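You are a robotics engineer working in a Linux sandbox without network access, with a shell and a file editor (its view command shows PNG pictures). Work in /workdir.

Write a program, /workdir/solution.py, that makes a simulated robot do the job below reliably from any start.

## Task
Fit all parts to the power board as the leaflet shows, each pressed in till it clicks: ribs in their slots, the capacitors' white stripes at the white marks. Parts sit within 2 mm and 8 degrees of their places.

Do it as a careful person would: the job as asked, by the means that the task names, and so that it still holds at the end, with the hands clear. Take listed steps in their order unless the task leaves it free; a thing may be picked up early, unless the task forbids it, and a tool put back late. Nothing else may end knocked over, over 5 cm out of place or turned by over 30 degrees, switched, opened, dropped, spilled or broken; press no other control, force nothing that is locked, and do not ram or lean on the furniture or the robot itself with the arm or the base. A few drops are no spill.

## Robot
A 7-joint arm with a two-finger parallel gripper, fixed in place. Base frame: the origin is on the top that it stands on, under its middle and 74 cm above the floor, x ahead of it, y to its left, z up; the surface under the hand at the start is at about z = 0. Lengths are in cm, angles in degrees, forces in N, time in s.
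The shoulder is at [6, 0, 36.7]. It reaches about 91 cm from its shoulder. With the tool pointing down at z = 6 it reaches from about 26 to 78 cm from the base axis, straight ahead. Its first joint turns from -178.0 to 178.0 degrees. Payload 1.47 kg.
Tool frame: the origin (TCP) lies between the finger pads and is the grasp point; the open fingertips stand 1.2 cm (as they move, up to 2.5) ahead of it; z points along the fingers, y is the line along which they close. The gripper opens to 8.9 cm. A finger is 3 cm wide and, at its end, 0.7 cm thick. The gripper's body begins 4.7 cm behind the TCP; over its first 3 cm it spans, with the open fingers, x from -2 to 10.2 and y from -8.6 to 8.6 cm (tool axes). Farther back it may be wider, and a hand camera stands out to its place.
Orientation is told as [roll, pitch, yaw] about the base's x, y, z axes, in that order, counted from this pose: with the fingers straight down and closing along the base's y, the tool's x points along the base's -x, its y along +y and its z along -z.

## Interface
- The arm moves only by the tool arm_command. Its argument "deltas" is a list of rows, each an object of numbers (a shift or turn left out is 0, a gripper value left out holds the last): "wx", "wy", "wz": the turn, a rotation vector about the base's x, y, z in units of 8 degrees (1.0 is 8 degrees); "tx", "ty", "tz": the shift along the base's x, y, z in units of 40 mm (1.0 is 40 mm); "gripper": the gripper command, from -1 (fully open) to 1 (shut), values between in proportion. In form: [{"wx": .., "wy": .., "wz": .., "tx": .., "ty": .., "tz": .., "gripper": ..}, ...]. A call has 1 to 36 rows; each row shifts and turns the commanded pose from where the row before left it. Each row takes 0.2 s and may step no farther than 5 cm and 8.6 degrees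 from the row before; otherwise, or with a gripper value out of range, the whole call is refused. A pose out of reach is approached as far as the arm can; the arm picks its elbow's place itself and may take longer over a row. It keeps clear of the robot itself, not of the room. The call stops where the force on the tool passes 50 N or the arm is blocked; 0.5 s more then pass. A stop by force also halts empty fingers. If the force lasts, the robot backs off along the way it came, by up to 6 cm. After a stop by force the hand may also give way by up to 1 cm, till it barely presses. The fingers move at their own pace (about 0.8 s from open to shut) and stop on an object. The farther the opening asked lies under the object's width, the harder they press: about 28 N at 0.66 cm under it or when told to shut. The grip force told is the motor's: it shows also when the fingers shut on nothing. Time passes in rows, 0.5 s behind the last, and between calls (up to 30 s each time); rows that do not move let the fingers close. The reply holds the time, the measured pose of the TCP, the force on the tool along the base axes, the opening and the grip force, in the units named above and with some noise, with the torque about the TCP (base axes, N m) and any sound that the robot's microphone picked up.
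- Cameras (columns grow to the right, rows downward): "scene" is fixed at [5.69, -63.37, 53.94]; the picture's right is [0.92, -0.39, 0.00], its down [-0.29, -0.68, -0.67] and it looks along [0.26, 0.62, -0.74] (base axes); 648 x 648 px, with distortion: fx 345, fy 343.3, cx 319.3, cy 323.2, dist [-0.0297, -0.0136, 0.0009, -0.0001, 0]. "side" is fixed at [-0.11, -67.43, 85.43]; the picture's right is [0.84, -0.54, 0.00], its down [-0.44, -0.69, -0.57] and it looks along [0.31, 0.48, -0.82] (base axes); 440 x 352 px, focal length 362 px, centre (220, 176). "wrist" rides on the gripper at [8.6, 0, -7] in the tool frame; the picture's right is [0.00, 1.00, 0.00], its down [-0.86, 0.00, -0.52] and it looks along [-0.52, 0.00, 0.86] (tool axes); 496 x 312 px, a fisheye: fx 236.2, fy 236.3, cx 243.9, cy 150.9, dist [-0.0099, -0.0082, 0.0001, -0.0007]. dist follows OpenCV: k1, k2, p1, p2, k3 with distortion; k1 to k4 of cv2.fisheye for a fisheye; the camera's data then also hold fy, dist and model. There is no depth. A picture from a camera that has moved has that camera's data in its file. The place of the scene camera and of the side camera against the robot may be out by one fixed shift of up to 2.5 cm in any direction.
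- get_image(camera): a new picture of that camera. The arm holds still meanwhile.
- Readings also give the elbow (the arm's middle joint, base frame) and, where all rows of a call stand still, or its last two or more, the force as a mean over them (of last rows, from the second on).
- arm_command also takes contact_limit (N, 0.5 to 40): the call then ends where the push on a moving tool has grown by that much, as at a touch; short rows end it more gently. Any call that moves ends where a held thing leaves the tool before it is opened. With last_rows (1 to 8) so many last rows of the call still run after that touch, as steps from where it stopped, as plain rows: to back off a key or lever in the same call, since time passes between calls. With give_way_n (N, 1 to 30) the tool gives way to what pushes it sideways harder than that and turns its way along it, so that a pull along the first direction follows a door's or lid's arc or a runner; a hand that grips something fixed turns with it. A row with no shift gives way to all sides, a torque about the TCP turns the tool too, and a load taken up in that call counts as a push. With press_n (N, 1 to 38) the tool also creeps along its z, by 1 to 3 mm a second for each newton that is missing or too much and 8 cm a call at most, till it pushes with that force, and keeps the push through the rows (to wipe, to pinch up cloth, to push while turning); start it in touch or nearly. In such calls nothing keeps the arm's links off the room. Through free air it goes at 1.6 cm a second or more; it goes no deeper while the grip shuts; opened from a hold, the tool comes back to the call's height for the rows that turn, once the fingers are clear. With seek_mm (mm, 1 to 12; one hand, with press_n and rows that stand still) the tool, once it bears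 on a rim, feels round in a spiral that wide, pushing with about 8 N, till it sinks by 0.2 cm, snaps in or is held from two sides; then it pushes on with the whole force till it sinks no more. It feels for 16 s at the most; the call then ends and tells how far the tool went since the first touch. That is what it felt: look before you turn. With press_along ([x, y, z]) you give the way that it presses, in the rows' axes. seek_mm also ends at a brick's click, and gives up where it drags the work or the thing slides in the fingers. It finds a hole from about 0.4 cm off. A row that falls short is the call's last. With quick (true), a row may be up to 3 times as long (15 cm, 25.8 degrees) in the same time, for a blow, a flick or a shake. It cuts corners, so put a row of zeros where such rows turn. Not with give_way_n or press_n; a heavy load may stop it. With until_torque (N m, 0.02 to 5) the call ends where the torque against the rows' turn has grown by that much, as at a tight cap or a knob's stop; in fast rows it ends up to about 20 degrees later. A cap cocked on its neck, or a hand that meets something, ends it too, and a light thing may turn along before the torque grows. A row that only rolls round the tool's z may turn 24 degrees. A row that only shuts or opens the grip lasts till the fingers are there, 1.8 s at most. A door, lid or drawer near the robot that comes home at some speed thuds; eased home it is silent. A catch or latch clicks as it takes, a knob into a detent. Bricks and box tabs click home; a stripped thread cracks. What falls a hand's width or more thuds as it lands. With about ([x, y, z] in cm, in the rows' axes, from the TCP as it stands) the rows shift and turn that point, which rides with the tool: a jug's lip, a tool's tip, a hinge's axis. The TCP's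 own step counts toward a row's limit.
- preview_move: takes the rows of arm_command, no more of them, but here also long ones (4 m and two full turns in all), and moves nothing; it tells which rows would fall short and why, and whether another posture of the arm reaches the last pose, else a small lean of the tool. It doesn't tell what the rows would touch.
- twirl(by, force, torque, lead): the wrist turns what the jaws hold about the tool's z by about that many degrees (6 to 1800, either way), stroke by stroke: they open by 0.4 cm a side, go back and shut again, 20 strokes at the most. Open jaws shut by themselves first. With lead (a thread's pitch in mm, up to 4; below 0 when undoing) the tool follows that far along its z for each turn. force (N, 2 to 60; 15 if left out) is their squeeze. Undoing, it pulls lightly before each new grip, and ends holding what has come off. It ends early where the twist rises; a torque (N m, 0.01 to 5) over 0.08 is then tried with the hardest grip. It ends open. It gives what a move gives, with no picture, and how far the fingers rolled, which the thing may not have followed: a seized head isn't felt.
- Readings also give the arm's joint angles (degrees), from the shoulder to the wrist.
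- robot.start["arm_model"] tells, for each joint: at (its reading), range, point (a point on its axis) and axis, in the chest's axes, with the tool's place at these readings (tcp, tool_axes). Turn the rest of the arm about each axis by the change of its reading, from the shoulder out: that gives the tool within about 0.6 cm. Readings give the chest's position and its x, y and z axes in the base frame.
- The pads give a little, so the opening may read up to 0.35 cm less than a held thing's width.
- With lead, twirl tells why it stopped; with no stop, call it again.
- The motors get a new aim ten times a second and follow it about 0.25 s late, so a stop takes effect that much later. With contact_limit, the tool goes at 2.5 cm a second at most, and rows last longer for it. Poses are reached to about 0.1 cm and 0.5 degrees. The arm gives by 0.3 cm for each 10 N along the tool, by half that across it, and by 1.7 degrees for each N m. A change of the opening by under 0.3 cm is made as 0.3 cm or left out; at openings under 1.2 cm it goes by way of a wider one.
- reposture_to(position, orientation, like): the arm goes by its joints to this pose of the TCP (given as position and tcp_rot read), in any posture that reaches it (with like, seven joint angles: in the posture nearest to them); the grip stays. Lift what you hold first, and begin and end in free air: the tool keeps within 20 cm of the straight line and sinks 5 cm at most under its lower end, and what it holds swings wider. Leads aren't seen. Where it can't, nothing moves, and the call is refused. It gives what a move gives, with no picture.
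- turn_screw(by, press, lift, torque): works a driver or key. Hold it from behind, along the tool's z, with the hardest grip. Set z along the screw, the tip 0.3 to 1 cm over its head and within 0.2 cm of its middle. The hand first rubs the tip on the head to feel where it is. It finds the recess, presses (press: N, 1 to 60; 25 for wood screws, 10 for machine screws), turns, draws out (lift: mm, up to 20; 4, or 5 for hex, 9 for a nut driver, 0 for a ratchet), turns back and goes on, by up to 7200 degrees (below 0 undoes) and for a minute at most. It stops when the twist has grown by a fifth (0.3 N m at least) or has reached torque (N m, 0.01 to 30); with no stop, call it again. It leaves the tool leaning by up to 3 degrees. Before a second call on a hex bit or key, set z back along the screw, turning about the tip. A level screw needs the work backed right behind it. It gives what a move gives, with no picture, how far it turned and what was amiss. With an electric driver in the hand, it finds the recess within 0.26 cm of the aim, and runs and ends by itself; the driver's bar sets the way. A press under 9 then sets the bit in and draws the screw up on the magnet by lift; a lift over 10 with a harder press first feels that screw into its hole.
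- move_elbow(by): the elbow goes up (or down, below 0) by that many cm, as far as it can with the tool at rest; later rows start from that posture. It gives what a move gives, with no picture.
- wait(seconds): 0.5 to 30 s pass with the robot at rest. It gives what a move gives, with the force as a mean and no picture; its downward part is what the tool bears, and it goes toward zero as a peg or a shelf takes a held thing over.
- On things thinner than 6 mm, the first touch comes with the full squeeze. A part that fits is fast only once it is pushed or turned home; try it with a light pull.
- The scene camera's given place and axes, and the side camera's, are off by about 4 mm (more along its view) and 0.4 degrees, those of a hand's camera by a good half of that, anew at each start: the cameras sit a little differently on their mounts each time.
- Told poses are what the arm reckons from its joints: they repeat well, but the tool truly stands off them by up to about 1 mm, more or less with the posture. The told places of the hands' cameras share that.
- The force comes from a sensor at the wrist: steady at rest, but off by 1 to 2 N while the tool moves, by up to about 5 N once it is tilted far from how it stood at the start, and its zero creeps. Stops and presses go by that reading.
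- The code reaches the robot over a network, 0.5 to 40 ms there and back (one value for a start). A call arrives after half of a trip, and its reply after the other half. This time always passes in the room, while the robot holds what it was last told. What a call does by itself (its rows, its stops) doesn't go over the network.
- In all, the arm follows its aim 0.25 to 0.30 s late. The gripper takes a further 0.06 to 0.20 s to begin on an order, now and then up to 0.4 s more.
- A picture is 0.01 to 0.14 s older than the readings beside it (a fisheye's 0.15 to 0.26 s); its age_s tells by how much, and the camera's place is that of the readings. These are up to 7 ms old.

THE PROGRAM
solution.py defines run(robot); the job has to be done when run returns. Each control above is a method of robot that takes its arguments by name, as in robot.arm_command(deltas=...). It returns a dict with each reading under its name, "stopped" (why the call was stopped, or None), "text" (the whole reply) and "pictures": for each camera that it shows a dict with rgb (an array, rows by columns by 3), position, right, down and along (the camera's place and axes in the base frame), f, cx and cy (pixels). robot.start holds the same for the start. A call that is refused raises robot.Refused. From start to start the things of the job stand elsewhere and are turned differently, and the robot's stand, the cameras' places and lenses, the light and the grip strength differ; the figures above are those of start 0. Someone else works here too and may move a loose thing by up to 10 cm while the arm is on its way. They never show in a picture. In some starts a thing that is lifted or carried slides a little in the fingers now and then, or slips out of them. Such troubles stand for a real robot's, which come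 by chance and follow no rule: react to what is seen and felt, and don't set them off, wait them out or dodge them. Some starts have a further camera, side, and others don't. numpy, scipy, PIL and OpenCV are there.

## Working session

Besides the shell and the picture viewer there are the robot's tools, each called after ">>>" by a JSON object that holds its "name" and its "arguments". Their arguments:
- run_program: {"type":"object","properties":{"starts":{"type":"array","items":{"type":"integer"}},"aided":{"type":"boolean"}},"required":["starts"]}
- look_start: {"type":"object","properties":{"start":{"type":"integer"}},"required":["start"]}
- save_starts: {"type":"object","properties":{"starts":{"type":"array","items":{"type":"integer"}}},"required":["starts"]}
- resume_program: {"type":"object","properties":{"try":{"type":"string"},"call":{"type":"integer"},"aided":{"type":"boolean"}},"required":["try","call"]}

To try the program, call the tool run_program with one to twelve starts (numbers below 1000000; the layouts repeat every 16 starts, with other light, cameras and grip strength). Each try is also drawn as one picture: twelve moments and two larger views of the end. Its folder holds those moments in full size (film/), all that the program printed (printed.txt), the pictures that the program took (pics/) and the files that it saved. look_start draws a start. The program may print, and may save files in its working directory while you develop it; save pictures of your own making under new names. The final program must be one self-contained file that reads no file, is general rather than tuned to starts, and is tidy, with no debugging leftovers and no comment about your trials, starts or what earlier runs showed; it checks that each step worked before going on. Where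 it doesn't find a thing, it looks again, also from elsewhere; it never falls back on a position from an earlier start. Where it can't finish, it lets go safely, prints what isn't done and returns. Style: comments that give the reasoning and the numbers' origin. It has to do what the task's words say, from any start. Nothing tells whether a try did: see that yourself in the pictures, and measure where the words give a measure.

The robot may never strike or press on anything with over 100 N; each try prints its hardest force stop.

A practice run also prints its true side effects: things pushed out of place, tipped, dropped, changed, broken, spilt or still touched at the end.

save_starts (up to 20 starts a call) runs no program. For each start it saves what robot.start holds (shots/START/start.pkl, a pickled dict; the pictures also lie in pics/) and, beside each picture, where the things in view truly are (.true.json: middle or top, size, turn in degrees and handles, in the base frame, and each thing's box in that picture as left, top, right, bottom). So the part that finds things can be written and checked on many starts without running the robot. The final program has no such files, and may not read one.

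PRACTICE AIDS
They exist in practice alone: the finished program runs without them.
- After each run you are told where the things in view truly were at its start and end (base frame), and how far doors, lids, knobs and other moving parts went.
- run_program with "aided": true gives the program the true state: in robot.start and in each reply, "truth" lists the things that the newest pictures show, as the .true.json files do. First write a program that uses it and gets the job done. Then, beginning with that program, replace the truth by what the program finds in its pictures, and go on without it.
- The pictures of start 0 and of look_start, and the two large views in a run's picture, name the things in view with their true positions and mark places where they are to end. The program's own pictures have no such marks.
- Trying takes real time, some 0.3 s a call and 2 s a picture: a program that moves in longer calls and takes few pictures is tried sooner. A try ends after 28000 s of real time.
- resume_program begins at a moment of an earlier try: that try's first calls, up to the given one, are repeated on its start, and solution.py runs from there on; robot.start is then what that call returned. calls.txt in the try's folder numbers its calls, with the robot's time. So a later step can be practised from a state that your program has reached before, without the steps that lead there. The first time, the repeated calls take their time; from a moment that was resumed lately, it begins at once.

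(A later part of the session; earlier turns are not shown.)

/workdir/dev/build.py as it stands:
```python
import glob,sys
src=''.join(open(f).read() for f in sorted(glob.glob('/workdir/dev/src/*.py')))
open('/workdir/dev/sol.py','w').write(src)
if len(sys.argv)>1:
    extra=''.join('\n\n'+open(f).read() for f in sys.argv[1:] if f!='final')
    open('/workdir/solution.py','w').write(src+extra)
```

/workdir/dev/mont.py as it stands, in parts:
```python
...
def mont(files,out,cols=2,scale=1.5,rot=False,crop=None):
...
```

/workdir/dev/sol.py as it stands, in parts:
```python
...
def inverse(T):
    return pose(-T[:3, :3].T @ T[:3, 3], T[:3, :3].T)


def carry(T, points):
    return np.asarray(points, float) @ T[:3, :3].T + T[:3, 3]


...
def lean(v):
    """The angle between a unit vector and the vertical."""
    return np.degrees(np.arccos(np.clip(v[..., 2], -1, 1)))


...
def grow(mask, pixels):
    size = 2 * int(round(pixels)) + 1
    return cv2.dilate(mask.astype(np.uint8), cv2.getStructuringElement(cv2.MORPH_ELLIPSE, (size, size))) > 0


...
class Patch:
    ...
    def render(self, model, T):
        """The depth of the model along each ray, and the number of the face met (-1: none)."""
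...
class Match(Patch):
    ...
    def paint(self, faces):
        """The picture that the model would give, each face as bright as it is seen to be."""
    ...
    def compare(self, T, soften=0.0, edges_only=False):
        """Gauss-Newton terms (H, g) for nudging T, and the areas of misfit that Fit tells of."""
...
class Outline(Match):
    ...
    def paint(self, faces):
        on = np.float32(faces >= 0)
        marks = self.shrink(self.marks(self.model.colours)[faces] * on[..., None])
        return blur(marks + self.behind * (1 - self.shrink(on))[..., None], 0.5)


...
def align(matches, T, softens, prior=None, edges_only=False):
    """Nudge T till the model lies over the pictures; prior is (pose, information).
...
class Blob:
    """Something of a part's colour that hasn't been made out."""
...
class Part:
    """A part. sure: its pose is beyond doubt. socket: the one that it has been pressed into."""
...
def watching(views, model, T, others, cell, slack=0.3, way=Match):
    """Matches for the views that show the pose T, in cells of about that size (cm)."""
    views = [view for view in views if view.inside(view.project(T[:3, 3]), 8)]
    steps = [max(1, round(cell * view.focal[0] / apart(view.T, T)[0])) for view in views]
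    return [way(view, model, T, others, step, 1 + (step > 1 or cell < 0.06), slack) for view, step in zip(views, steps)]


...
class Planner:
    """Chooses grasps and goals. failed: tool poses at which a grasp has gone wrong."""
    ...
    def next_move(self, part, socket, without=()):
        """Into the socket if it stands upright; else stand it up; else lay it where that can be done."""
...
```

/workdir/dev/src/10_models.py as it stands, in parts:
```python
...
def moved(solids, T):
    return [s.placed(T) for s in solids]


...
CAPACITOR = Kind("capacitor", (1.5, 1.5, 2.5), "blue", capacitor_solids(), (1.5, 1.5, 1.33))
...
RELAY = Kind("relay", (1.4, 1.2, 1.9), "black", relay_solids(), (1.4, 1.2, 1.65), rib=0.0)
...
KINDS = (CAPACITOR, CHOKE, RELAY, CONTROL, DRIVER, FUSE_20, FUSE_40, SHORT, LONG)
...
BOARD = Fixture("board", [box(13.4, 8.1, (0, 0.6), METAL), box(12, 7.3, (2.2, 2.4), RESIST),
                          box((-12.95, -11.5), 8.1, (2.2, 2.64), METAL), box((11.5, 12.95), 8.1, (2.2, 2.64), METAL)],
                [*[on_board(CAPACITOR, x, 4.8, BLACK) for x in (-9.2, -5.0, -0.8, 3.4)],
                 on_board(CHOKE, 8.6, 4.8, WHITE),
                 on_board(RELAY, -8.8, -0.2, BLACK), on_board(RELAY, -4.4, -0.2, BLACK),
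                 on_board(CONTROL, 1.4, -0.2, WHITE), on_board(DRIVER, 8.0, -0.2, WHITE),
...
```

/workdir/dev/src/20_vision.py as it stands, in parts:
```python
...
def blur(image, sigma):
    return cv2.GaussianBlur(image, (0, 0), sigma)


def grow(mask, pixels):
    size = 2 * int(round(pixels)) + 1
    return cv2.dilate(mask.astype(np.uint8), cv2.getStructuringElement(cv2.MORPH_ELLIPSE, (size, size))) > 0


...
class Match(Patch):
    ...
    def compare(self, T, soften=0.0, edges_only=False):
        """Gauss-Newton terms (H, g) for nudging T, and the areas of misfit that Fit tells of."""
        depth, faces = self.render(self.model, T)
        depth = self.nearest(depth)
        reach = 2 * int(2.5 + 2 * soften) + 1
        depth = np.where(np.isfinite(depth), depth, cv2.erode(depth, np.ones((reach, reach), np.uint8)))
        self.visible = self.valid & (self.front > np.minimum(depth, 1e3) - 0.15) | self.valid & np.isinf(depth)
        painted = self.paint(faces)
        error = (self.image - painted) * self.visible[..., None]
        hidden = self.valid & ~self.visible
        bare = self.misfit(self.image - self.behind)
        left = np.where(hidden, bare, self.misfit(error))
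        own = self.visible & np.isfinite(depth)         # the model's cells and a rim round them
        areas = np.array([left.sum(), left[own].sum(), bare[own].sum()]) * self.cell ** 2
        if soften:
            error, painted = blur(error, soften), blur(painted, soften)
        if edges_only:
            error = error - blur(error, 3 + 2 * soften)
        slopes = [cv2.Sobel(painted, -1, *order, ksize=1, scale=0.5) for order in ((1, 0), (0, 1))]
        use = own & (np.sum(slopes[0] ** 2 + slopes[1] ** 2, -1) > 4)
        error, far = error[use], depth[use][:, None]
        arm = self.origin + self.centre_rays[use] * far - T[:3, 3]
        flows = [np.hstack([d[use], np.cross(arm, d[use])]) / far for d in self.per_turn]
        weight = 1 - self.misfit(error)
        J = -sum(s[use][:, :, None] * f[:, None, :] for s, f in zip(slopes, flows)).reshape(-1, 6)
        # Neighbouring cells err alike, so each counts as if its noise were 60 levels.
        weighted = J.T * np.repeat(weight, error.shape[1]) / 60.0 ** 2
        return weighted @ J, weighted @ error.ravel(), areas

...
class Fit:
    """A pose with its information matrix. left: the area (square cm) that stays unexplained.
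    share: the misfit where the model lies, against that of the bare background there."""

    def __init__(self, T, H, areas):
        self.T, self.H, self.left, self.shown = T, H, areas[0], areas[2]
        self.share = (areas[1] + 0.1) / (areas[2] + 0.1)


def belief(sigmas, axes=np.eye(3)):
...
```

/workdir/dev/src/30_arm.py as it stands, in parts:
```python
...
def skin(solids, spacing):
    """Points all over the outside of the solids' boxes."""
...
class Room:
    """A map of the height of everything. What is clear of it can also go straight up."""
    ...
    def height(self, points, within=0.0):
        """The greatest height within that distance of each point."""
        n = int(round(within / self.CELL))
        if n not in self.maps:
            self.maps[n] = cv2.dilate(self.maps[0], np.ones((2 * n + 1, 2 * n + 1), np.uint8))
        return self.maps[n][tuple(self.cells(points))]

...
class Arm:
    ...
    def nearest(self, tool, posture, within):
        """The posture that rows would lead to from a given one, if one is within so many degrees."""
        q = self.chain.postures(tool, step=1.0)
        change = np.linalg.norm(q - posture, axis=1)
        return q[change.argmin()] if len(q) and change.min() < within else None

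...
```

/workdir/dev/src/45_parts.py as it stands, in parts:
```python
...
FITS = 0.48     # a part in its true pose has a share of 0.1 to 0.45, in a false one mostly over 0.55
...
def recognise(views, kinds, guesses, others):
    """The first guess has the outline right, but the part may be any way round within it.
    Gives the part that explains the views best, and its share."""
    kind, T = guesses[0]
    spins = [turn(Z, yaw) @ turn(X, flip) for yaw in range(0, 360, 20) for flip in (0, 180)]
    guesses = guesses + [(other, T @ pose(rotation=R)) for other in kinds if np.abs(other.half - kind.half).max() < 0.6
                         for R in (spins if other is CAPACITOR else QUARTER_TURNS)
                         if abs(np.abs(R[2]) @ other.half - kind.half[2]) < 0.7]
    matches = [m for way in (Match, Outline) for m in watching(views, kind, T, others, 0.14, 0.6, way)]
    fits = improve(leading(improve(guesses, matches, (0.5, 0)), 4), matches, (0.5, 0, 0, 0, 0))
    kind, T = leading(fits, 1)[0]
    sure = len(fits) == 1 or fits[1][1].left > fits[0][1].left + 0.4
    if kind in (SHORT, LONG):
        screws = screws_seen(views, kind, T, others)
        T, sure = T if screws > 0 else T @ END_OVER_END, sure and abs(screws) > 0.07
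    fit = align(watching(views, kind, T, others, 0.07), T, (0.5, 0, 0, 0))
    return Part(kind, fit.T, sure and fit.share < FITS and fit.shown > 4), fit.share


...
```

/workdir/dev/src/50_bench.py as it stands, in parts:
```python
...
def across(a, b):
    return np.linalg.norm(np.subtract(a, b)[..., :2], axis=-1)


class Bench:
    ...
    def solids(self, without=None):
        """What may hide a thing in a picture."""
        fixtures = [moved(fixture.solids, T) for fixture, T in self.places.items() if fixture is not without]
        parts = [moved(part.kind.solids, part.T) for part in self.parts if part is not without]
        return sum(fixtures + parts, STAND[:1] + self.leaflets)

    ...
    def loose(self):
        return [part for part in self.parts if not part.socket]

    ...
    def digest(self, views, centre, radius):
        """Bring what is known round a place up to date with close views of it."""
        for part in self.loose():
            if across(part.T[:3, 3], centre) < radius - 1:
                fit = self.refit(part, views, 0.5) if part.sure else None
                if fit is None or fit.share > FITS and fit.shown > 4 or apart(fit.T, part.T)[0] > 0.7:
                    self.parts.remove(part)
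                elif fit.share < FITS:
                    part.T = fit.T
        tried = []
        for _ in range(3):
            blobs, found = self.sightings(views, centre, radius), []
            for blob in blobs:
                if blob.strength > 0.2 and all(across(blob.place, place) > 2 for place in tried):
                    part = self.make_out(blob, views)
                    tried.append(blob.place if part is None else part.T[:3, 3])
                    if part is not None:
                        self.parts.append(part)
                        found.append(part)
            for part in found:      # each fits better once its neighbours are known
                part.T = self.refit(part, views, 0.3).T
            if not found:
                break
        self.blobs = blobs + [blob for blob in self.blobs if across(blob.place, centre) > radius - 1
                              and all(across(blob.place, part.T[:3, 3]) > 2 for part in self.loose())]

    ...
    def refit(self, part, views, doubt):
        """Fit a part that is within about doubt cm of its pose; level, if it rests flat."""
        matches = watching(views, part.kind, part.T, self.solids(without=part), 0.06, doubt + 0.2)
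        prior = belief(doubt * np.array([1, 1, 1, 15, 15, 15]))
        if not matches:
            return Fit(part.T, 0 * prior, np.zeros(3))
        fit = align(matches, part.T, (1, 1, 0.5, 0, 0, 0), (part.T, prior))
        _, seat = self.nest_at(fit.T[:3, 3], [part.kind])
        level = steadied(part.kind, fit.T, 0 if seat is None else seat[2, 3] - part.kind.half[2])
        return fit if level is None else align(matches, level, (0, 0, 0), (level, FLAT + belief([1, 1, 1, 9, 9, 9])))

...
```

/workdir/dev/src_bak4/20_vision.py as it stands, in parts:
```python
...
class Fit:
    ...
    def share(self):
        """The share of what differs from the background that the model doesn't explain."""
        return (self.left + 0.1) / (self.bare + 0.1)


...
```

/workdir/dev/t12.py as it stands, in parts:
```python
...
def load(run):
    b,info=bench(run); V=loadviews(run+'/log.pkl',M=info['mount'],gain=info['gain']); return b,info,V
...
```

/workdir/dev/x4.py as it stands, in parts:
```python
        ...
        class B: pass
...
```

```bash
cd /workdir/dev; cat > t25.py <<'E'
from t24 import *
def restore(run):
    b,info,V=load(run); P,Bl,b.bare,b.table=pickle.load(open('st_%s.pkl'%run,'rb'))
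    b.parts=[Part([k for k in KINDS if k.name==n][0],T,s) for n,T,s in P]; b.blobs=[Blob(*x) for x in Bl]; return b,info,V
if __name__=='__main__':
  for run in RUNS[:4]:
    b,info,V=restore(run); fix=Room([s for f,T in b.places.items() for s in moved(f.solids,T)]); o=[]
    for p in b.parts:
        tag=min({v.tag for v in V if v.tag!='survey'},key=lambda t:across(t,p.T[:3,3])); vs=[v for v in V if v.tag==tag]
        ms=watching(vs,p.kind,p.T,b.solids(without=p),.07); S=np.zeros(3); f=align(ms,p.T,(0,))
        for m in ms:
            m.compare(p.T); d,fa=m.render(p.kind,p.T); pa=m.paint(fa); own=m.visible&grow(np.isfinite(m.nearest(d)),2)
            g=lambda im:np.stack([cv2.Sobel(im,-1,*o,ksize=3) for o in((1,0),(0,1))],-1)[own].ravel()
            a,c=g(pa),g(m.image); S+=[a@c,a@a,c@c]
        pts=carry(p.T,skin(p.kind.solids,.5)); gap=pts[:,2]-fix.height(pts)
        tr=min(np.linalg.norm(p.T[:3,3]-t['centre']) for t in info['truth'])
        o.append('%s%s sh%.2f e%.2f c%.2f z%.1f in%.2f'%('' if tr<.5 else 'FALSE ',p.kind.name[:3],f.share,S[0]/S[1],S[0]/np.sqrt(S[1]*S[2]),pts[:,2].min(),np.mean(gap<-.3)))
    print(run,' | '.join(o))
E
python3 t25.py
```

```text
010_start12 cap sh0.23 e0.81 c0.79 z0.9 in0.00 | FALSE rel sh0.58 e0.66 c0.46 z-0.1 in0.13 | cap sh0.22 e0.89 c0.80 z-0.1 in0.00 | cap sh0.26 e0.77 c0.69 z-0.0 in0.00 | cap sh0.28 e0.81 c0.73 z-0.0 in0.00 | rel sh0.21 e0.90 c0.91 z-0.0 in0.00 | FALSE rel sh0.47 e0.72 c0.45 z-0.4 in0.51 | FALSE rel sh0.53 e0.52 c0.41 z-1.1 in0.45 | FALSE rel sh0.37 e0.43 c0.34 z-2.2 in0.32 | FALSE rel sh0.66 e0.41 c0.26 z-1.1 in0.41 | rel sh0.18 e0.93 c0.91 z-0.0 in0.00 | sho sh0.12 e0.87 c0.85 z-0.1 in0.00 | FALSE rel sh0.44 e0.49 c0.31 z-2.4 in0.82 | dri sh0.16 e0.82 c0.78 z0.9 in0.04 | con sh0.14 e0.84 c0.83 z0.9 in0.05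 | ora sh0.28 e0.81 c0.82 z0.9 in0.02 | yel sh0.30 e0.83 c0.87 z0.8 in0.03 | lon sh0.11 e0.84 c0.88 z-0.1 in0.00 | FALSE rel sh0.41 e0.29 c0.35 z-1.1 in0.13
012_start1 cap sh0.37 e0.93 c0.78 z-0.0 in0.00 | cap sh0.42 e0.79 c0.69 z-0.0 in0.00 | rel sh0.22 e0.95 c0.90 z-0.0 in0.00 | cap sh0.35 e0.83 c0.70 z-0.0 in0.00 | rin sh0.27 e0.77 c0.70 z0.1 in0.00 | cap sh0.38 e0.81 c0.71 z0.0 in0.00 | rel sh0.22 e0.95 c0.91 z0.0 in0.00 | sho sh0.14 e0.88 c0.88 z-0.0 in0.00 | lon sh0.11 e0.90 c0.87 z-0.0 in0.00 | dri sh0.18 e0.88 c0.79 z0.9 in0.02 | con sh0.18 e0.84 c0.78 z0.9 in0.05 | yel sh0.35 e0.87 c0.84 z0.9 in0.02 | ora sh0.42 e0.81 c0.74 z0.9 in0.04
012_start6 cap sh0.31 e0.82 c0.70 z-0.1 in0.00 | cap sh0.26 e0.77 c0.70 z-0.0 in0.00 | cap sh0.23 e0.92 c0.78 z-0.1 in0.00 | rel sh0.21 e0.95 c0.86 z-0.1 in0.00 | rin sh0.26 e0.73 c0.63 z0.1 in0.00 | cap sh0.32 e0.74 c0.63 z-0.0 in0.00 | rel sh0.15 e0.98 c0.93 z-0.0 in0.00 | sho sh0.12 e0.88 c0.84 z-0.0 in0.00 | dri sh0.16 e0.82 c0.81 z0.9 in0.04 | con sh0.15 e0.91 c0.78 z0.9 in0.02 | ora sh0.34 e0.82 c0.74 z0.9 in0.03 | yel sh0.32 e0.82 c0.82 z0.9 in0.03 | lon sh0.13 e0.93 c0.86 z-0.0 in0.00
012_start9 cap sh0.30 e0.77 c0.50 z-0.1 in0.00 | cap sh0.37 e0.60 c0.42 z-0.1 in0.00 | rel sh0.20 e1.03 c0.90 z-0.0 in0.00 | cap sh0.24 e0.87 c0.76 z0.9 in0.02 | cap sh0.34 e0.95 c0.73 z-0.0 in0.00 | FALSE rel sh0.53 e0.52 c0.35 z-0.8 in0.30 | FALSE rel sh0.83 e0.75 c0.40 z-3.7 in0.91 | FALSE rel sh0.48 e0.73 c0.42 z-0.3 in0.12 | rel sh0.18 e1.01 c0.89 z-0.0 in0.00 | rin sh0.31 e0.77 c0.51 z-0.1 in0.00 | FALSE rel sh0.19 e0.35 c0.31 z-3.5 in0.81 | sho sh0.15 e0.98 c0.85 z-0.1 in0.00 | con sh0.20 e0.90 c0.73 z0.9 in0.03 | dri sh0.22 e0.92 c0.72 z0.9 in0.05 | ora sh0.35 e0.89 c0.75 z0.8 in0.03 | yel sh0.37 e0.94 c0.80 z0.8 in0.05 | lon sh0.13 e0.99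 c0.84 z-0.1 in0.00
```

```bash
cd /workdir/dev; cat > ed.py <<'E'
def sub(f,a,b):
    f='/workdir/dev/src/'+f; s=open(f).read(); assert s.count(a)==1,(f,s.count(a),a); open(f,'w').write(s.replace(a,b))
E
python3 - <<'E'
from ed import sub
sub('20_vision.py','''        areas = np.array([left.sum(), left[own].sum(), bare[own].sum()]) * self.cell ** 2
''','''        a, b = (np.array(slopes_of(blur(image, 0.6)))[:, own].ravel() for image in (painted, self.image))
        areas = np.array([left.sum(), left[own].sum(), bare[own].sum(), a @ b, a @ a, b @ b]) * self.cell ** 2
''')
sub('20_vision.py','''        slopes = [cv2.Sobel(painted, -1, *order, ksize=1, scale=0.5) for order in ((1, 0), (0, 1))]
''','''        slopes = slopes_of(painted)
''')
sub('20_vision.py','''def grow(mask''','''def slopes_of(image):
    return [cv2.Sobel(image, -1, *order, ksize=1, scale=0.5) for order in ((1, 0), (0, 1))]


def grow(mask''')
sub('20_vision.py','''    share: the misfit where the model lies, against that of the bare background there."""
''','''    share: the misfit where the model lies, against that of the bare background there (shown).
    edges: how well the model's edges and the picture's agree, as a correlation."""
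''')
sub('20_vision.py','''        self.share = (areas[1] + 0.1) / (areas[2] + 0.1)
''','''        self.share = (areas[1] + 0.1) / (areas[2] + 0.1)
        self.edges = areas[3] / np.sqrt(areas[4] * areas[5] + 1)
''')
sub('50_bench.py','np.zeros(3))','np.zeros(6))')
sub('45_parts.py','''    Gives the part that explains the views best, and its share."""''','''    Gives the part that explains the views best and its share, or 1 if it can't be real."""''')
sub('45_parts.py','''    return Part(kind, fit.T, sure and fit.share < FITS and fit.shown > 4), fit.share
''','''    # A deep shadow can pass for a relay, but without its sharp edges (0.85 against 0.45).
    real = fit.T[2, 3] > -0.5 and fit.edges > (0.62 if kind is RELAY else 0.3)
    return Part(kind, fit.T, sure and fit.share < FITS and fit.shown > 4), fit.share if real else 1
''')
sub('50_bench.py','''                if blob.strength > 0.2 and all(across(blob.place, place) > 2 for place in tried):''','''                blob.real = blob.strength > (0.36 if blob.hue == "black" else 0.15)     # seen close, parts give more
                if blob.real and all(across(blob.place, place) > 2 for place in tried):''')
E
python3 build.py
(python3 t24.py 010_start12 012_start1 > a.txt 2>&1 &  python3 t24.py 012_start6 012_start9 > b.txt 2>&1; wait; cat a.txt b.txt | grep -E "relay|s$|left|Error|line")
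cat > t26.py <<'E'
from t25 import *
def dm(m):
    if m is None: return 'NONE'
    t0,t1=m.part.T@m.G,m.goal.T@m.G
    return 'cost %.1f w %.1f mg %.2f ax %s lean %.0f->%.0f G%s goal %s %s r%.0f'%(m.cost,m.width,m.margin,np.abs(m.G[:3,1]).round(1),lean(-t0[:3,2]),lean(-t1[:3,2]),m.G[:3,3].round(1),m.goal.fixture.name[-10:] if m.goal.fixture else 'table','up' if m.goal.T[2,2]>.9 else 'lying',across(m.goal.T[:3,3],(6,0,0)))
if __name__=='__main__':
  for run in sys.argv[1:]:
    b,info,V=restore(run); P=Planner(b); print(run)
    for s in BOARD.sockets:
        c=[p for p in b.loose() if p.kind is s.kind]
        if not c: continue
        p=c[0]
        for step in range(3):
            t=time.time(); m=P.next_move(p,s); print(' ' *(1+2*step),p.kind.name[:5],'r%.0f'%across(p.T[:3,3],(6,0,0)),dm(m),'%.1fs'%(time.time()-t))
            if m is None: break
            p.T=m.goal.T
            if m.goal.socket is s and p.kind.name and m.cost<4+99*(step>0) and m.goal.fixture is BOARD and lean(-(p.T@m.G)[:3,2])<31: break
        p.socket=s; p.T=b.places[BOARD]@s.seat
E
python3 t26.py 010_start12
```

```text
  65s
   relay err [ 0.01  0.01 -0.  ] tilt 94/94 yaw -0
   relay err [-0.04  0.04 -0.02] tilt 90/90 yaw -0
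   relay err [44.07  2.23  0.66] tilt 175/90 yaw 173
   left cop0.34(-12,-18) bla0.54(48,-11) cop0.50(41,-2) yel0.43(45,5) red0.40(50,-3) cop0.36(26,-9) cop0.32(19,-9) bla0.23(48,-2) yel0.23(42,5) bla0.23(48,18) bla0.20(53,-3) red0.14(48,-3)
  77s
   relay err [-0.09 -0.11 -0.  ] tilt 90/90 yaw -1
   relay err [ 0.   -0.1   0.04] tilt 90/90 yaw -0
   left cop0.44(41,-1) yel0.44(45,4) red0.39(51,-3) cop0.39(43,-2) bla0.36(51,-10) cop0.31(28,0) cop0.28(23,-1) bla0.25(-21,-47) bla0.25(-22,-44) bla0.23(45,-7) cop0.20(49,-3) yel0.18(43,5)
  62s
   relay err [-0.11  0.13 -0.09] tilt 64/65 yaw 0
   relay err [-0.04  0.04 -0.01] tilt 90/90 yaw -0
   left bla0.58(48,-11) cop0.55(41,-2) yel0.48(44,5) red0.39(51,-3) bla0.35(17,-44) bla0.35(-6,-40) cop0.35(23,-14) bla0.32(-29,-43) cop0.31(29,-11) bla0.31(-27,-39) bla0.20(38,-9) blu0.16(-30,-33) yel0.11(40,3) blu0.10(0,-34) gre0.10(7,0) gre0.10(9,0)
  84s
   relay err [-0.04  0.08 -0.03] tilt 90/90 yaw -1
   relay err [-0.01  0.08 -0.03] tilt 90/90 yaw -1
   left bla0.48(50,-11) bla0.47(38,-10) cop0.43(41,-3) cop0.36(19,-3) cop0.36(25,-4) red0.33(50,-3) bla0.31(49,-3) bla0.31(49,-3) bla0.30(4,-39) bla0.26(19,23) bla0.25(20,23) bla0.24(8,-44) bla0.23(6,-44) bla0.23(21,18) bla0.23(8,-29) bla0.23(21,18) bla0.21(7,-39) yel0.18(47,4) cop0.17(50,-3) yel0.13(44,6)
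010_start12
  capac r31 cost 5.0 w 3.0 mg 0.25 ax [1.  0.3 0. ] lean 2->0 G[0.3 1.2 3.4] goal board up r46 1.2s
    capac r46 cost 1.1 w 3.0 mg 0.60 ax [0. 1. 0.] lean 0->0 G[-0.   0.   2.2] goal board up r46 1.4s
  capac r57 cost 8.2 w 3.0 mg 0.60 ax [0.2 1.  0. ] lean 45->45 G[ 1.8 -0.3  2.7] goal ring nests up r39 0.2s
    capac r39 cost 1.3 w 3.0 mg 0.60 ax [0.3 1.  0. ] lean 0->0 G[-0.  -0.   2.2] goal board up r48 1.3s
  capac r41 NONE 0.4s
  capac r48 NONE 0.3s
  relay r36 cost 12.1 w 2.8 mg 0.25 ax [1. 0. 0.] lean 13->0 G[0.  3.4 1.2] goal table lying r44 1.9s
    relay r44 cost 7.4 w 2.8 mg 0.60 ax [1. 0. 0.] lean 45->45 G[0.  2.1 2.1] goal table up r44 0.4s
      relay r44 cost 1.3 w 2.8 mg 0.60 ax [1. 0. 0.] lean 0->0 G[0.  0.  3.2] goal board up r42 0.4s
  relay r35 cost 8.3 w 2.8 mg 0.40 ax [1. 0. 0.] lean 45->45 G[0.  2.7 1.8] goal table up r44 0.3s
    relay r44 cost 2.1 w 2.8 mg 0.60 ax [1. 0. 0.] lean 0->0 G[0. 0. 3.] goal board up r44 0.4s
  contr r67 cost 1.1 w 0.2 mg 0.60 ax [0. 1. 0.] lean 0->0 G[-0.   0.   3.3] goal board up r48 1.4s
  drive r61 cost 1.1 w 0.2 mg 0.60 ax [0. 1. 0.] lean 0->0 G[-0.   0.   3.3] goal board up r53 1.2s
  yello r65 cost 2.4 w 2.9 mg 0.60 ax [1. 0. 0.] lean 0->0 G[0.  0.6 3.2] goal board up r42 1.1s
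  orang r59 cost 3.4 w 2.9 mg 0.60 ax [1. 0. 0.] lean 0->0 G[0.  1.2 3.2] goal board up r39 0.9s
  short r53 cost 10.2 w 2.2 mg 0.40 ax [1. 0. 0.] lean 15->15 G[0.  2.7 0.1] goal table lying r44 1.4s
    short r44 cost 8.8 w 2.2 mg 0.60 ax [1. 0. 0.] lean 60->30 G[0.  2.5 1.9] goal table up r44 0.2s
      short r44 cost 1.4 w 2.2 mg 0.60 ax [1. 0. 0.] lean 0->0 G[0.  0.  2.6] goal board up r46 0.2s
  long  r72 cost 10.0 w 3.3 mg 0.60 ax [1. 0. 0.] lean 15->15 G[ 0.   2.6 -0.1] goal table lying r44 1.8s
    long  r44 cost 8.9 w 3.3 mg 0.40 ax [1. 0. 0.] lean 30->60 G[0.  2.6 1.5] goal table up r44 0.2s
      long  r44 cost 1.4 w 3.3 mg 0.60 ax [1. 0. 0.] lean 0->0 G[0.  0.  2.6] goal board up r51 0.2s
```

```bash
cd /workdir/dev; cat > t27.py <<'E'
from t26 import *
def roomplot(b,c,r=12,n=400,tools=()):
    room=b.room(); B=b.places[BOARD]; x,y=np.meshgrid(np.linspace(-r,r,n),np.linspace(r,-r,n)); P=np.stack([x,y,0*x],-1)@B[:3,:3].T+c
    h=room.height(P); im=cv2.applyColorMap(np.uint8(np.clip(h/8,0,1)*255),cv2.COLORMAP_TURBO)
    return im
if __name__=='__main__':
    b,info,V=restore('010_start12'); o=[]
    p=[p for p in b.parts if p.kind is CAPACITOR][2]; o.append(roomplot(b,p.T[:3,3]))
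    tag=min({v.tag for v in V if v.tag!='survey'},key=lambda t:across(t,p.T[:3,3])); vs=[v for v in V if v.tag==tag]
    for v in vs[:1]+vs[2:]: o.append(cv2.resize(np.uint8(np.clip(v.image,0,255))[:,92:404,::-1],(400,400)))
    mont(o,'../v/m.png',3,.85)
E
python3 t27.py
```

```text
(no output)
```

View /workdir/v/m.png

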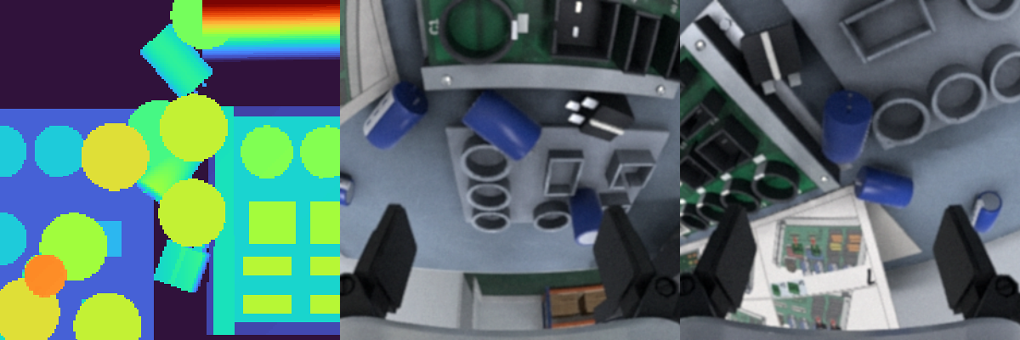

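```bash
cd /workdir/dev; python3 - <<'E'
from ed import sub
s=open('t25.py').read()
s=s.replace("b.blobs=[Blob(*x) for x in Bl];","b.blobs=[Blob(*x) for x in Bl if abs(carry(inverse(b.places[BOARD]),x[1])[0])>35]; b.parts=[p for p in b.parts if min(np.linalg.norm(p.T[:3,3]-t['centre']) for t in info['truth'])<.6];")
open('t25.py','w').write(s)
sub('45_parts.py','''    # A deep shadow can pass for a relay, but without its sharp edges (0.85 against 0.45).
    real = fit.T[2, 3] > -0.5 and fit.edges > (0.62 if kind is RELAY else 0.3)
''','''    # A deep shadow or another black thing can pass for a relay, but never fits as sharply.
    real = fit.T[2, 3] > -0.5 and (fit.edges > 0.72 and fit.share < 0.38 if kind is RELAY else fit.edges > 0.3)
''')
E
python3 build.py; (python3 t26.py 010_start12 012_start1 > a.txt 2>&1 &  python3 t26.py 012_start6 012_start9 > b.txt 2>&1; wait; cat a.txt b.txt | grep -v "board up" | cut -c1-130; grep -h "board up" a.txt b.txt | awk '$4>2.5' | cut -c1-130)
```

```text
010_start12
  capac r57 cost 8.2 w 3.0 mg 0.60 ax [0.2 1.  0. ] lean 45->45 G[ 1.8 -0.3  2.7] goal ring nests up r41 0.2s
  capac r41 cost 12.4 w 4.6 mg 0.40 ax [0. 0. 1.] lean 13->0 G[ 2.8 -1.6  0.2] goal table lying r44 1.4s
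    capac r44 cost 8.1 w 3.0 mg 0.60 ax [0.1 1.  0. ] lean 45->45 G[ 1.8 -0.3  2.7] goal ring nests up r41 0.3s
  capac r48 cost 11.9 w 4.6 mg 0.40 ax [0. 0. 1.] lean 0->0 G[-2.8 -1.7  0.2] goal table lying r44 1.1s
    capac r44 cost 8.1 w 3.0 mg 0.60 ax [0.5 0.9 0. ] lean 45->45 G[-1.6 -0.9  2.7] goal ring nests up r41 0.3s
  relay r36 cost 11.8 w 2.8 mg 0.25 ax [1. 0. 0.] lean 13->0 G[0.  3.4 0.6] goal table lying r44 1.6s
    relay r44 cost 7.4 w 2.8 mg 0.60 ax [1. 0. 0.] lean 45->45 G[0.  2.1 2.1] goal table up r44 0.2s
  relay r35 cost 8.3 w 2.8 mg 0.40 ax [1. 0. 0.] lean 45->45 G[0.  2.7 1.8] goal table up r44 0.2s
  short r53 cost 7.2 w 2.2 mg 0.40 ax [1. 0. 0.] lean 46->15 G[0.  1.7 1.8] goal table up r44 1.4s
  long  r72 cost 10.0 w 3.3 mg 0.60 ax [1. 0. 0.] lean 15->15 G[ 0.   2.6 -0.1] goal table lying r44 1.9s
    long  r44 cost 8.8 w 3.3 mg 0.60 ax [1. 0. 0.] lean 60->30 G[0.  2.4 1.8] goal table up r44 0.4s
012_start1
  capac r41 cost 10.6 w 3.0 mg 0.60 ax [0.7 0.7 0. ] lean 0->0 G[-1.4 -1.5 -1.2] goal table lying r39 1.0s
    capac r39 cost 7.8 w 3.0 mg 0.60 ax [0.7 0.7 0. ] lean 60->30 G[-1.  -1.1  2.6] goal ring nests up r40 0.3s
  capac r43 cost 8.1 w 3.0 mg 0.60 ax [1.  0.2 0. ] lean 30->60 G[ 0.3 -1.9  1.8] goal ring nests up r40 0.3s
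  capac r51 cost 12.2 w 3.0 mg 0.25 ax [0.2 1.  0. ] lean 36->60 G[2.4 0.4 2.1] goal ring nests up r40 0.2s
  capac r41 cost 11.0 w 3.0 mg 0.40 ax [0.1 1.  0. ] lean 0->0 G[ 2.2 -0.2  1.2] goal table lying r39 0.6s
    capac r39 cost 7.8 w 3.0 mg 0.60 ax [0.1 1.  0. ] lean 60->30 G[ 1.5 -0.2  2.6] goal ring nests up r40 0.3s
  ring  r25 cost 11.5 w 3.6 mg 0.40 ax [1. 0. 0.] lean 59->45 G[ 0.  -2.2  1.4] goal table up r37 1.8s
  relay r51 cost 8.3 w 2.8 mg 0.60 ax [1. 0. 0.] lean 30->60 G[0.  2.2 1.3] goal table up r39 0.4s
  relay r18 cost 12.7 w 2.8 mg 0.60 ax [1. 0. 0.] lean 15->15 G[0.  2.1 0.1] goal table lying r39 0.5s
    relay r39 cost 7.9 w 2.8 mg 0.60 ax [1. 0. 0.] lean 60->30 G[0.  1.8 1.9] goal table up r39 0.3s
  short r16 cost 11.0 w 2.2 mg 0.25 ax [1. 0. 0.] lean 45->45 G[0.  2.4 2.4] goal table up r37 0.2s
  long  r41 cost 11.1 w 3.3 mg 0.60 ax [1. 0. 0.] lean 2->15 G[ 0.   2.6 -0.5] goal table lying r39 0.4s
    long  r39 cost 9.4 w 3.3 mg 0.40 ax [1. 0. 0.] lean 30->60 G[0.  2.6 1.5] goal table up r39 0.2s
012_start6
  capac r77 cost 7.8 w 3.0 mg 0.60 ax [0.2 1.  0. ] lean 45->45 G[ 1.8 -0.3  2.7] goal ring nests up r67 1.1s
  capac r79 cost 12.6 w 4.6 mg 0.60 ax [0. 0. 1.] lean 30->30 G[2.8 1.1 0.2] goal table lying r40 1.7s
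    capac r40 cost 7.6 w 3.0 mg 0.60 ax [0.2 1.  0. ] lean 60->30 G[ 1.5 -0.2  2.6] goal ring nests up r63 0.4s
  capac r79 cost 13.8 w 3.0 mg 0.25 ax [0.2 1.  0. ] lean 25->25 G[2.4 0.4 0. ] goal table lying r40 0.7s
    capac r40 cost 7.6 w 3.0 mg 0.60 ax [0.2 1.  0. ] lean 60->30 G[ 1.5 -0.3  2.6] goal ring nests up r63 0.3s
  capac r66 cost 12.3 w 4.6 mg 0.60 ax [0. 0. 1.] lean 0->0 G[3.3 0.  0.2] goal table lying r40 0.4s
    capac r40 cost 7.6 w 3.0 mg 0.60 ax [0.2 1.  0. ] lean 60->30 G[ 1.5 -0.3  2.6] goal ring nests up r63 0.2s
  ring  r53 cost 10.3 w 3.6 mg 0.40 ax [1. 0. 0.] lean 65->45 G[ 0.  -2.2  1.4] goal table up r40 1.2s
  relay r64 cost 7.2 w 2.8 mg 0.60 ax [1. 0. 0.] lean 19->45 G[0.  2.1 2.1] goal table up r46 1.2s
  relay r44 cost 8.9 w 2.8 mg 0.60 ax [1. 0. 0.] lean 30->60 G[0.  2.2 1.3] goal table up r40 0.2s
  short r33 cost 10.4 w 2.2 mg 0.60 ax [1. 0. 0.] lean 24->0 G[ 0.   2.8 -0.6] goal table lying r46 2.0s
    short r46 cost 9.0 w 2.2 mg 0.60 ax [1. 0. 0.] lean 60->30 G[0.  2.5 1.9] goal table up r46 0.2s
  long  r57 cost 10.3 w 3.3 mg 0.60 ax [1. 0. 0.] lean 0->0 G[ 0.   2.4 -0. ] goal table lying r46 1.6s
    long  r46 cost 9.0 w 3.3 mg 0.60 ax [1. 0. 0.] lean 60->30 G[0.  2.4 1.8] goal table up r46 0.2s
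012_start9
  capac r72 cost 8.0 w 3.0 mg 0.60 ax [0.3 1.  0. ] lean 45->45 G[ 1.9 -0.5  2. ] goal ring nests up r65 0.3s
  capac r73 cost 9.6 w 3.0 mg 0.60 ax [0.1 1.  0. ] lean 15->15 G[ 1.9 -0.1 -0.5] goal table lying r46 0.8s
    capac r46 cost 7.7 w 3.0 mg 0.60 ax [0.1 1.  0. ] lean 60->30 G[ 1.5 -0.1  2.6] goal ring nests up r65 0.3s
  capac r55 cost 11.1 w 4.6 mg 0.60 ax [0. 0. 1.] lean 0->0 G[ 1.7 -2.5  0.2] goal table lying r46 0.5s
    capac r46 cost 7.9 w 3.0 mg 0.60 ax [0.8 0.6 0. ] lean 30->60 G[ 1.1 -1.6  1.8] goal ring nests up r64 0.3s
  ring  r33 cost 11.3 w 3.8 mg 0.60 ax [1. 0. 0.] lean 19->15 G[ 0.   2.6 -0.6] goal table lying r46 0.3s
    ring  r46 cost 9.1 w 3.6 mg 0.40 ax [1. 0. 0.] lean 60->30 G[0.  1.9 2.1] goal table up r46 0.2s
  relay r57 cost 8.0 w 2.8 mg 0.60 ax [1. 0. 0.] lean 30->60 G[0.  2.2 1.3] goal table up r46 0.2s
  relay r42 cost 8.2 w 2.8 mg 0.60 ax [1. 0. 0.] lean 60->30 G[0.  1.8 1.9] goal table up r46 0.2s
  short r26 cost 9.3 w 2.2 mg 0.40 ax [1. 0. 0.] lean 30->60 G[0.  2.6 1.5] goal table up r46 0.1s
  long  r36 cost 12.0 w 3.3 mg 0.25 ax [1. 0. 0.] lean 45->45 G[0.  2.8 2. ] goal table up r46 0.1s
  capac r31 cost 2.6 w 3.0 mg 0.60 ax [0.3 1.  0. ] lean 2->0 G[-0.  -0.   2.2] goal board up r46 2.4s
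    relay r39 cost 3.0 w 2.8 mg 0.60 ax [1. 0. 0.] lean 0->0 G[0. 0. 3.] goal board up r30 0.6s
      relay r39 cost 4.0 w 2.8 mg 0.60 ax [1. 0. 0.] lean 0->0 G[0. 0. 3.] goal board up r30 0.4s
  contr r48 cost 2.8 w 0.2 mg 0.60 ax [0. 1. 0.] lean 0->0 G[-0.   0.   3.3] goal board up r30 0.2s
  drive r43 cost 2.9 w 0.2 mg 0.60 ax [0. 1. 0.] lean 0->0 G[-0.   0.   3.3] goal board up r32 0.2s
  yello r46 cost 4.1 w 2.9 mg 0.60 ax [1. 0. 0.] lean 5->0 G[ 0.  -0.6  3.2] goal board up r27 0.2s
    yello r27 cost 5.8 w 2.9 mg 0.60 ax [1. 0. 0.] lean 0->0 G[ 0.  -0.6  3.2] goal board up r27 0.1s
  orang r41 cost 4.4 w 2.9 mg 0.60 ax [1. 0. 0.] lean 0->0 G[0.  0.6 3.2] goal board up r27 0.2s
    orang r27 cost 6.2 w 2.9 mg 0.40 ax [1. 0. 0.] lean 0->0 G[0.  0.6 3. ] goal board up r27 0.2s
    short r37 cost 3.7 w 2.2 mg 0.60 ax [1. 0. 0.] lean 0->0 G[0.  0.  2.6] goal board up r26 0.2s
      long  r39 cost 3.3 w 3.3 mg 0.60 ax [1. 0. 0.] lean 0->0 G[0.  0.  2.6] goal board up r28 0.2s
  contr r31 cost 2.8 w 0.2 mg 0.60 ax [0. 1. 0.] lean 0->0 G[-0.   0.   3.3] goal board up r44 1.0s
  drive r29 cost 2.9 w 0.2 mg 0.60 ax [0. 1. 0.] lean 0->0 G[-0.   0.   3.3] goal board up r40 1.0s
  yello r27 cost 3.9 w 2.9 mg 0.60 ax [1. 0. 0.] lean 0->0 G[0.  0.6 3.2] goal board up r46 1.1s
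  orang r25 cost 4.3 w 2.9 mg 0.60 ax [1. 0. 0.] lean 0->0 G[0.  0.6 3.2] goal board up r50 1.3s
    orang r50 cost 2.6 w 2.9 mg 0.40 ax [1. 0. 0.] lean 0->0 G[0.  0.6 3. ] goal board up r50 0.1s
  contr r32 cost 2.9 w 0.2 mg 0.60 ax [0. 1. 0.] lean 0->0 G[-0.   0.   3.3] goal board up r41 0.1s
  drive r34 cost 3.2 w 0.2 mg 0.60 ax [0. 1. 0.] lean 0->0 G[-0.   0.   3.3] goal board up r36 0.2s
  yello r28 cost 4.1 w 2.9 mg 0.60 ax [1. 0. 0.] lean 6->0 G[0.  0.6 3.4] goal board up r43 0.1s
  orang r30 cost 4.1 w 2.9 mg 0.60 ax [1. 0. 0.] lean 0->0 G[0.  0.6 3.2] goal board up r47 0.1s
    orang r47 cost 2.6 w 2.9 mg 0.40 ax [1. 0. 0.] lean 0->0 G[0.  0.6 3. ] goal board up r47 0.1s
    long  r46 cost 2.9 w 3.3 mg 0.60 ax [1. 0. 0.] lean 0->0 G[0.  0.  2.6] goal board up r33 0.2s
```

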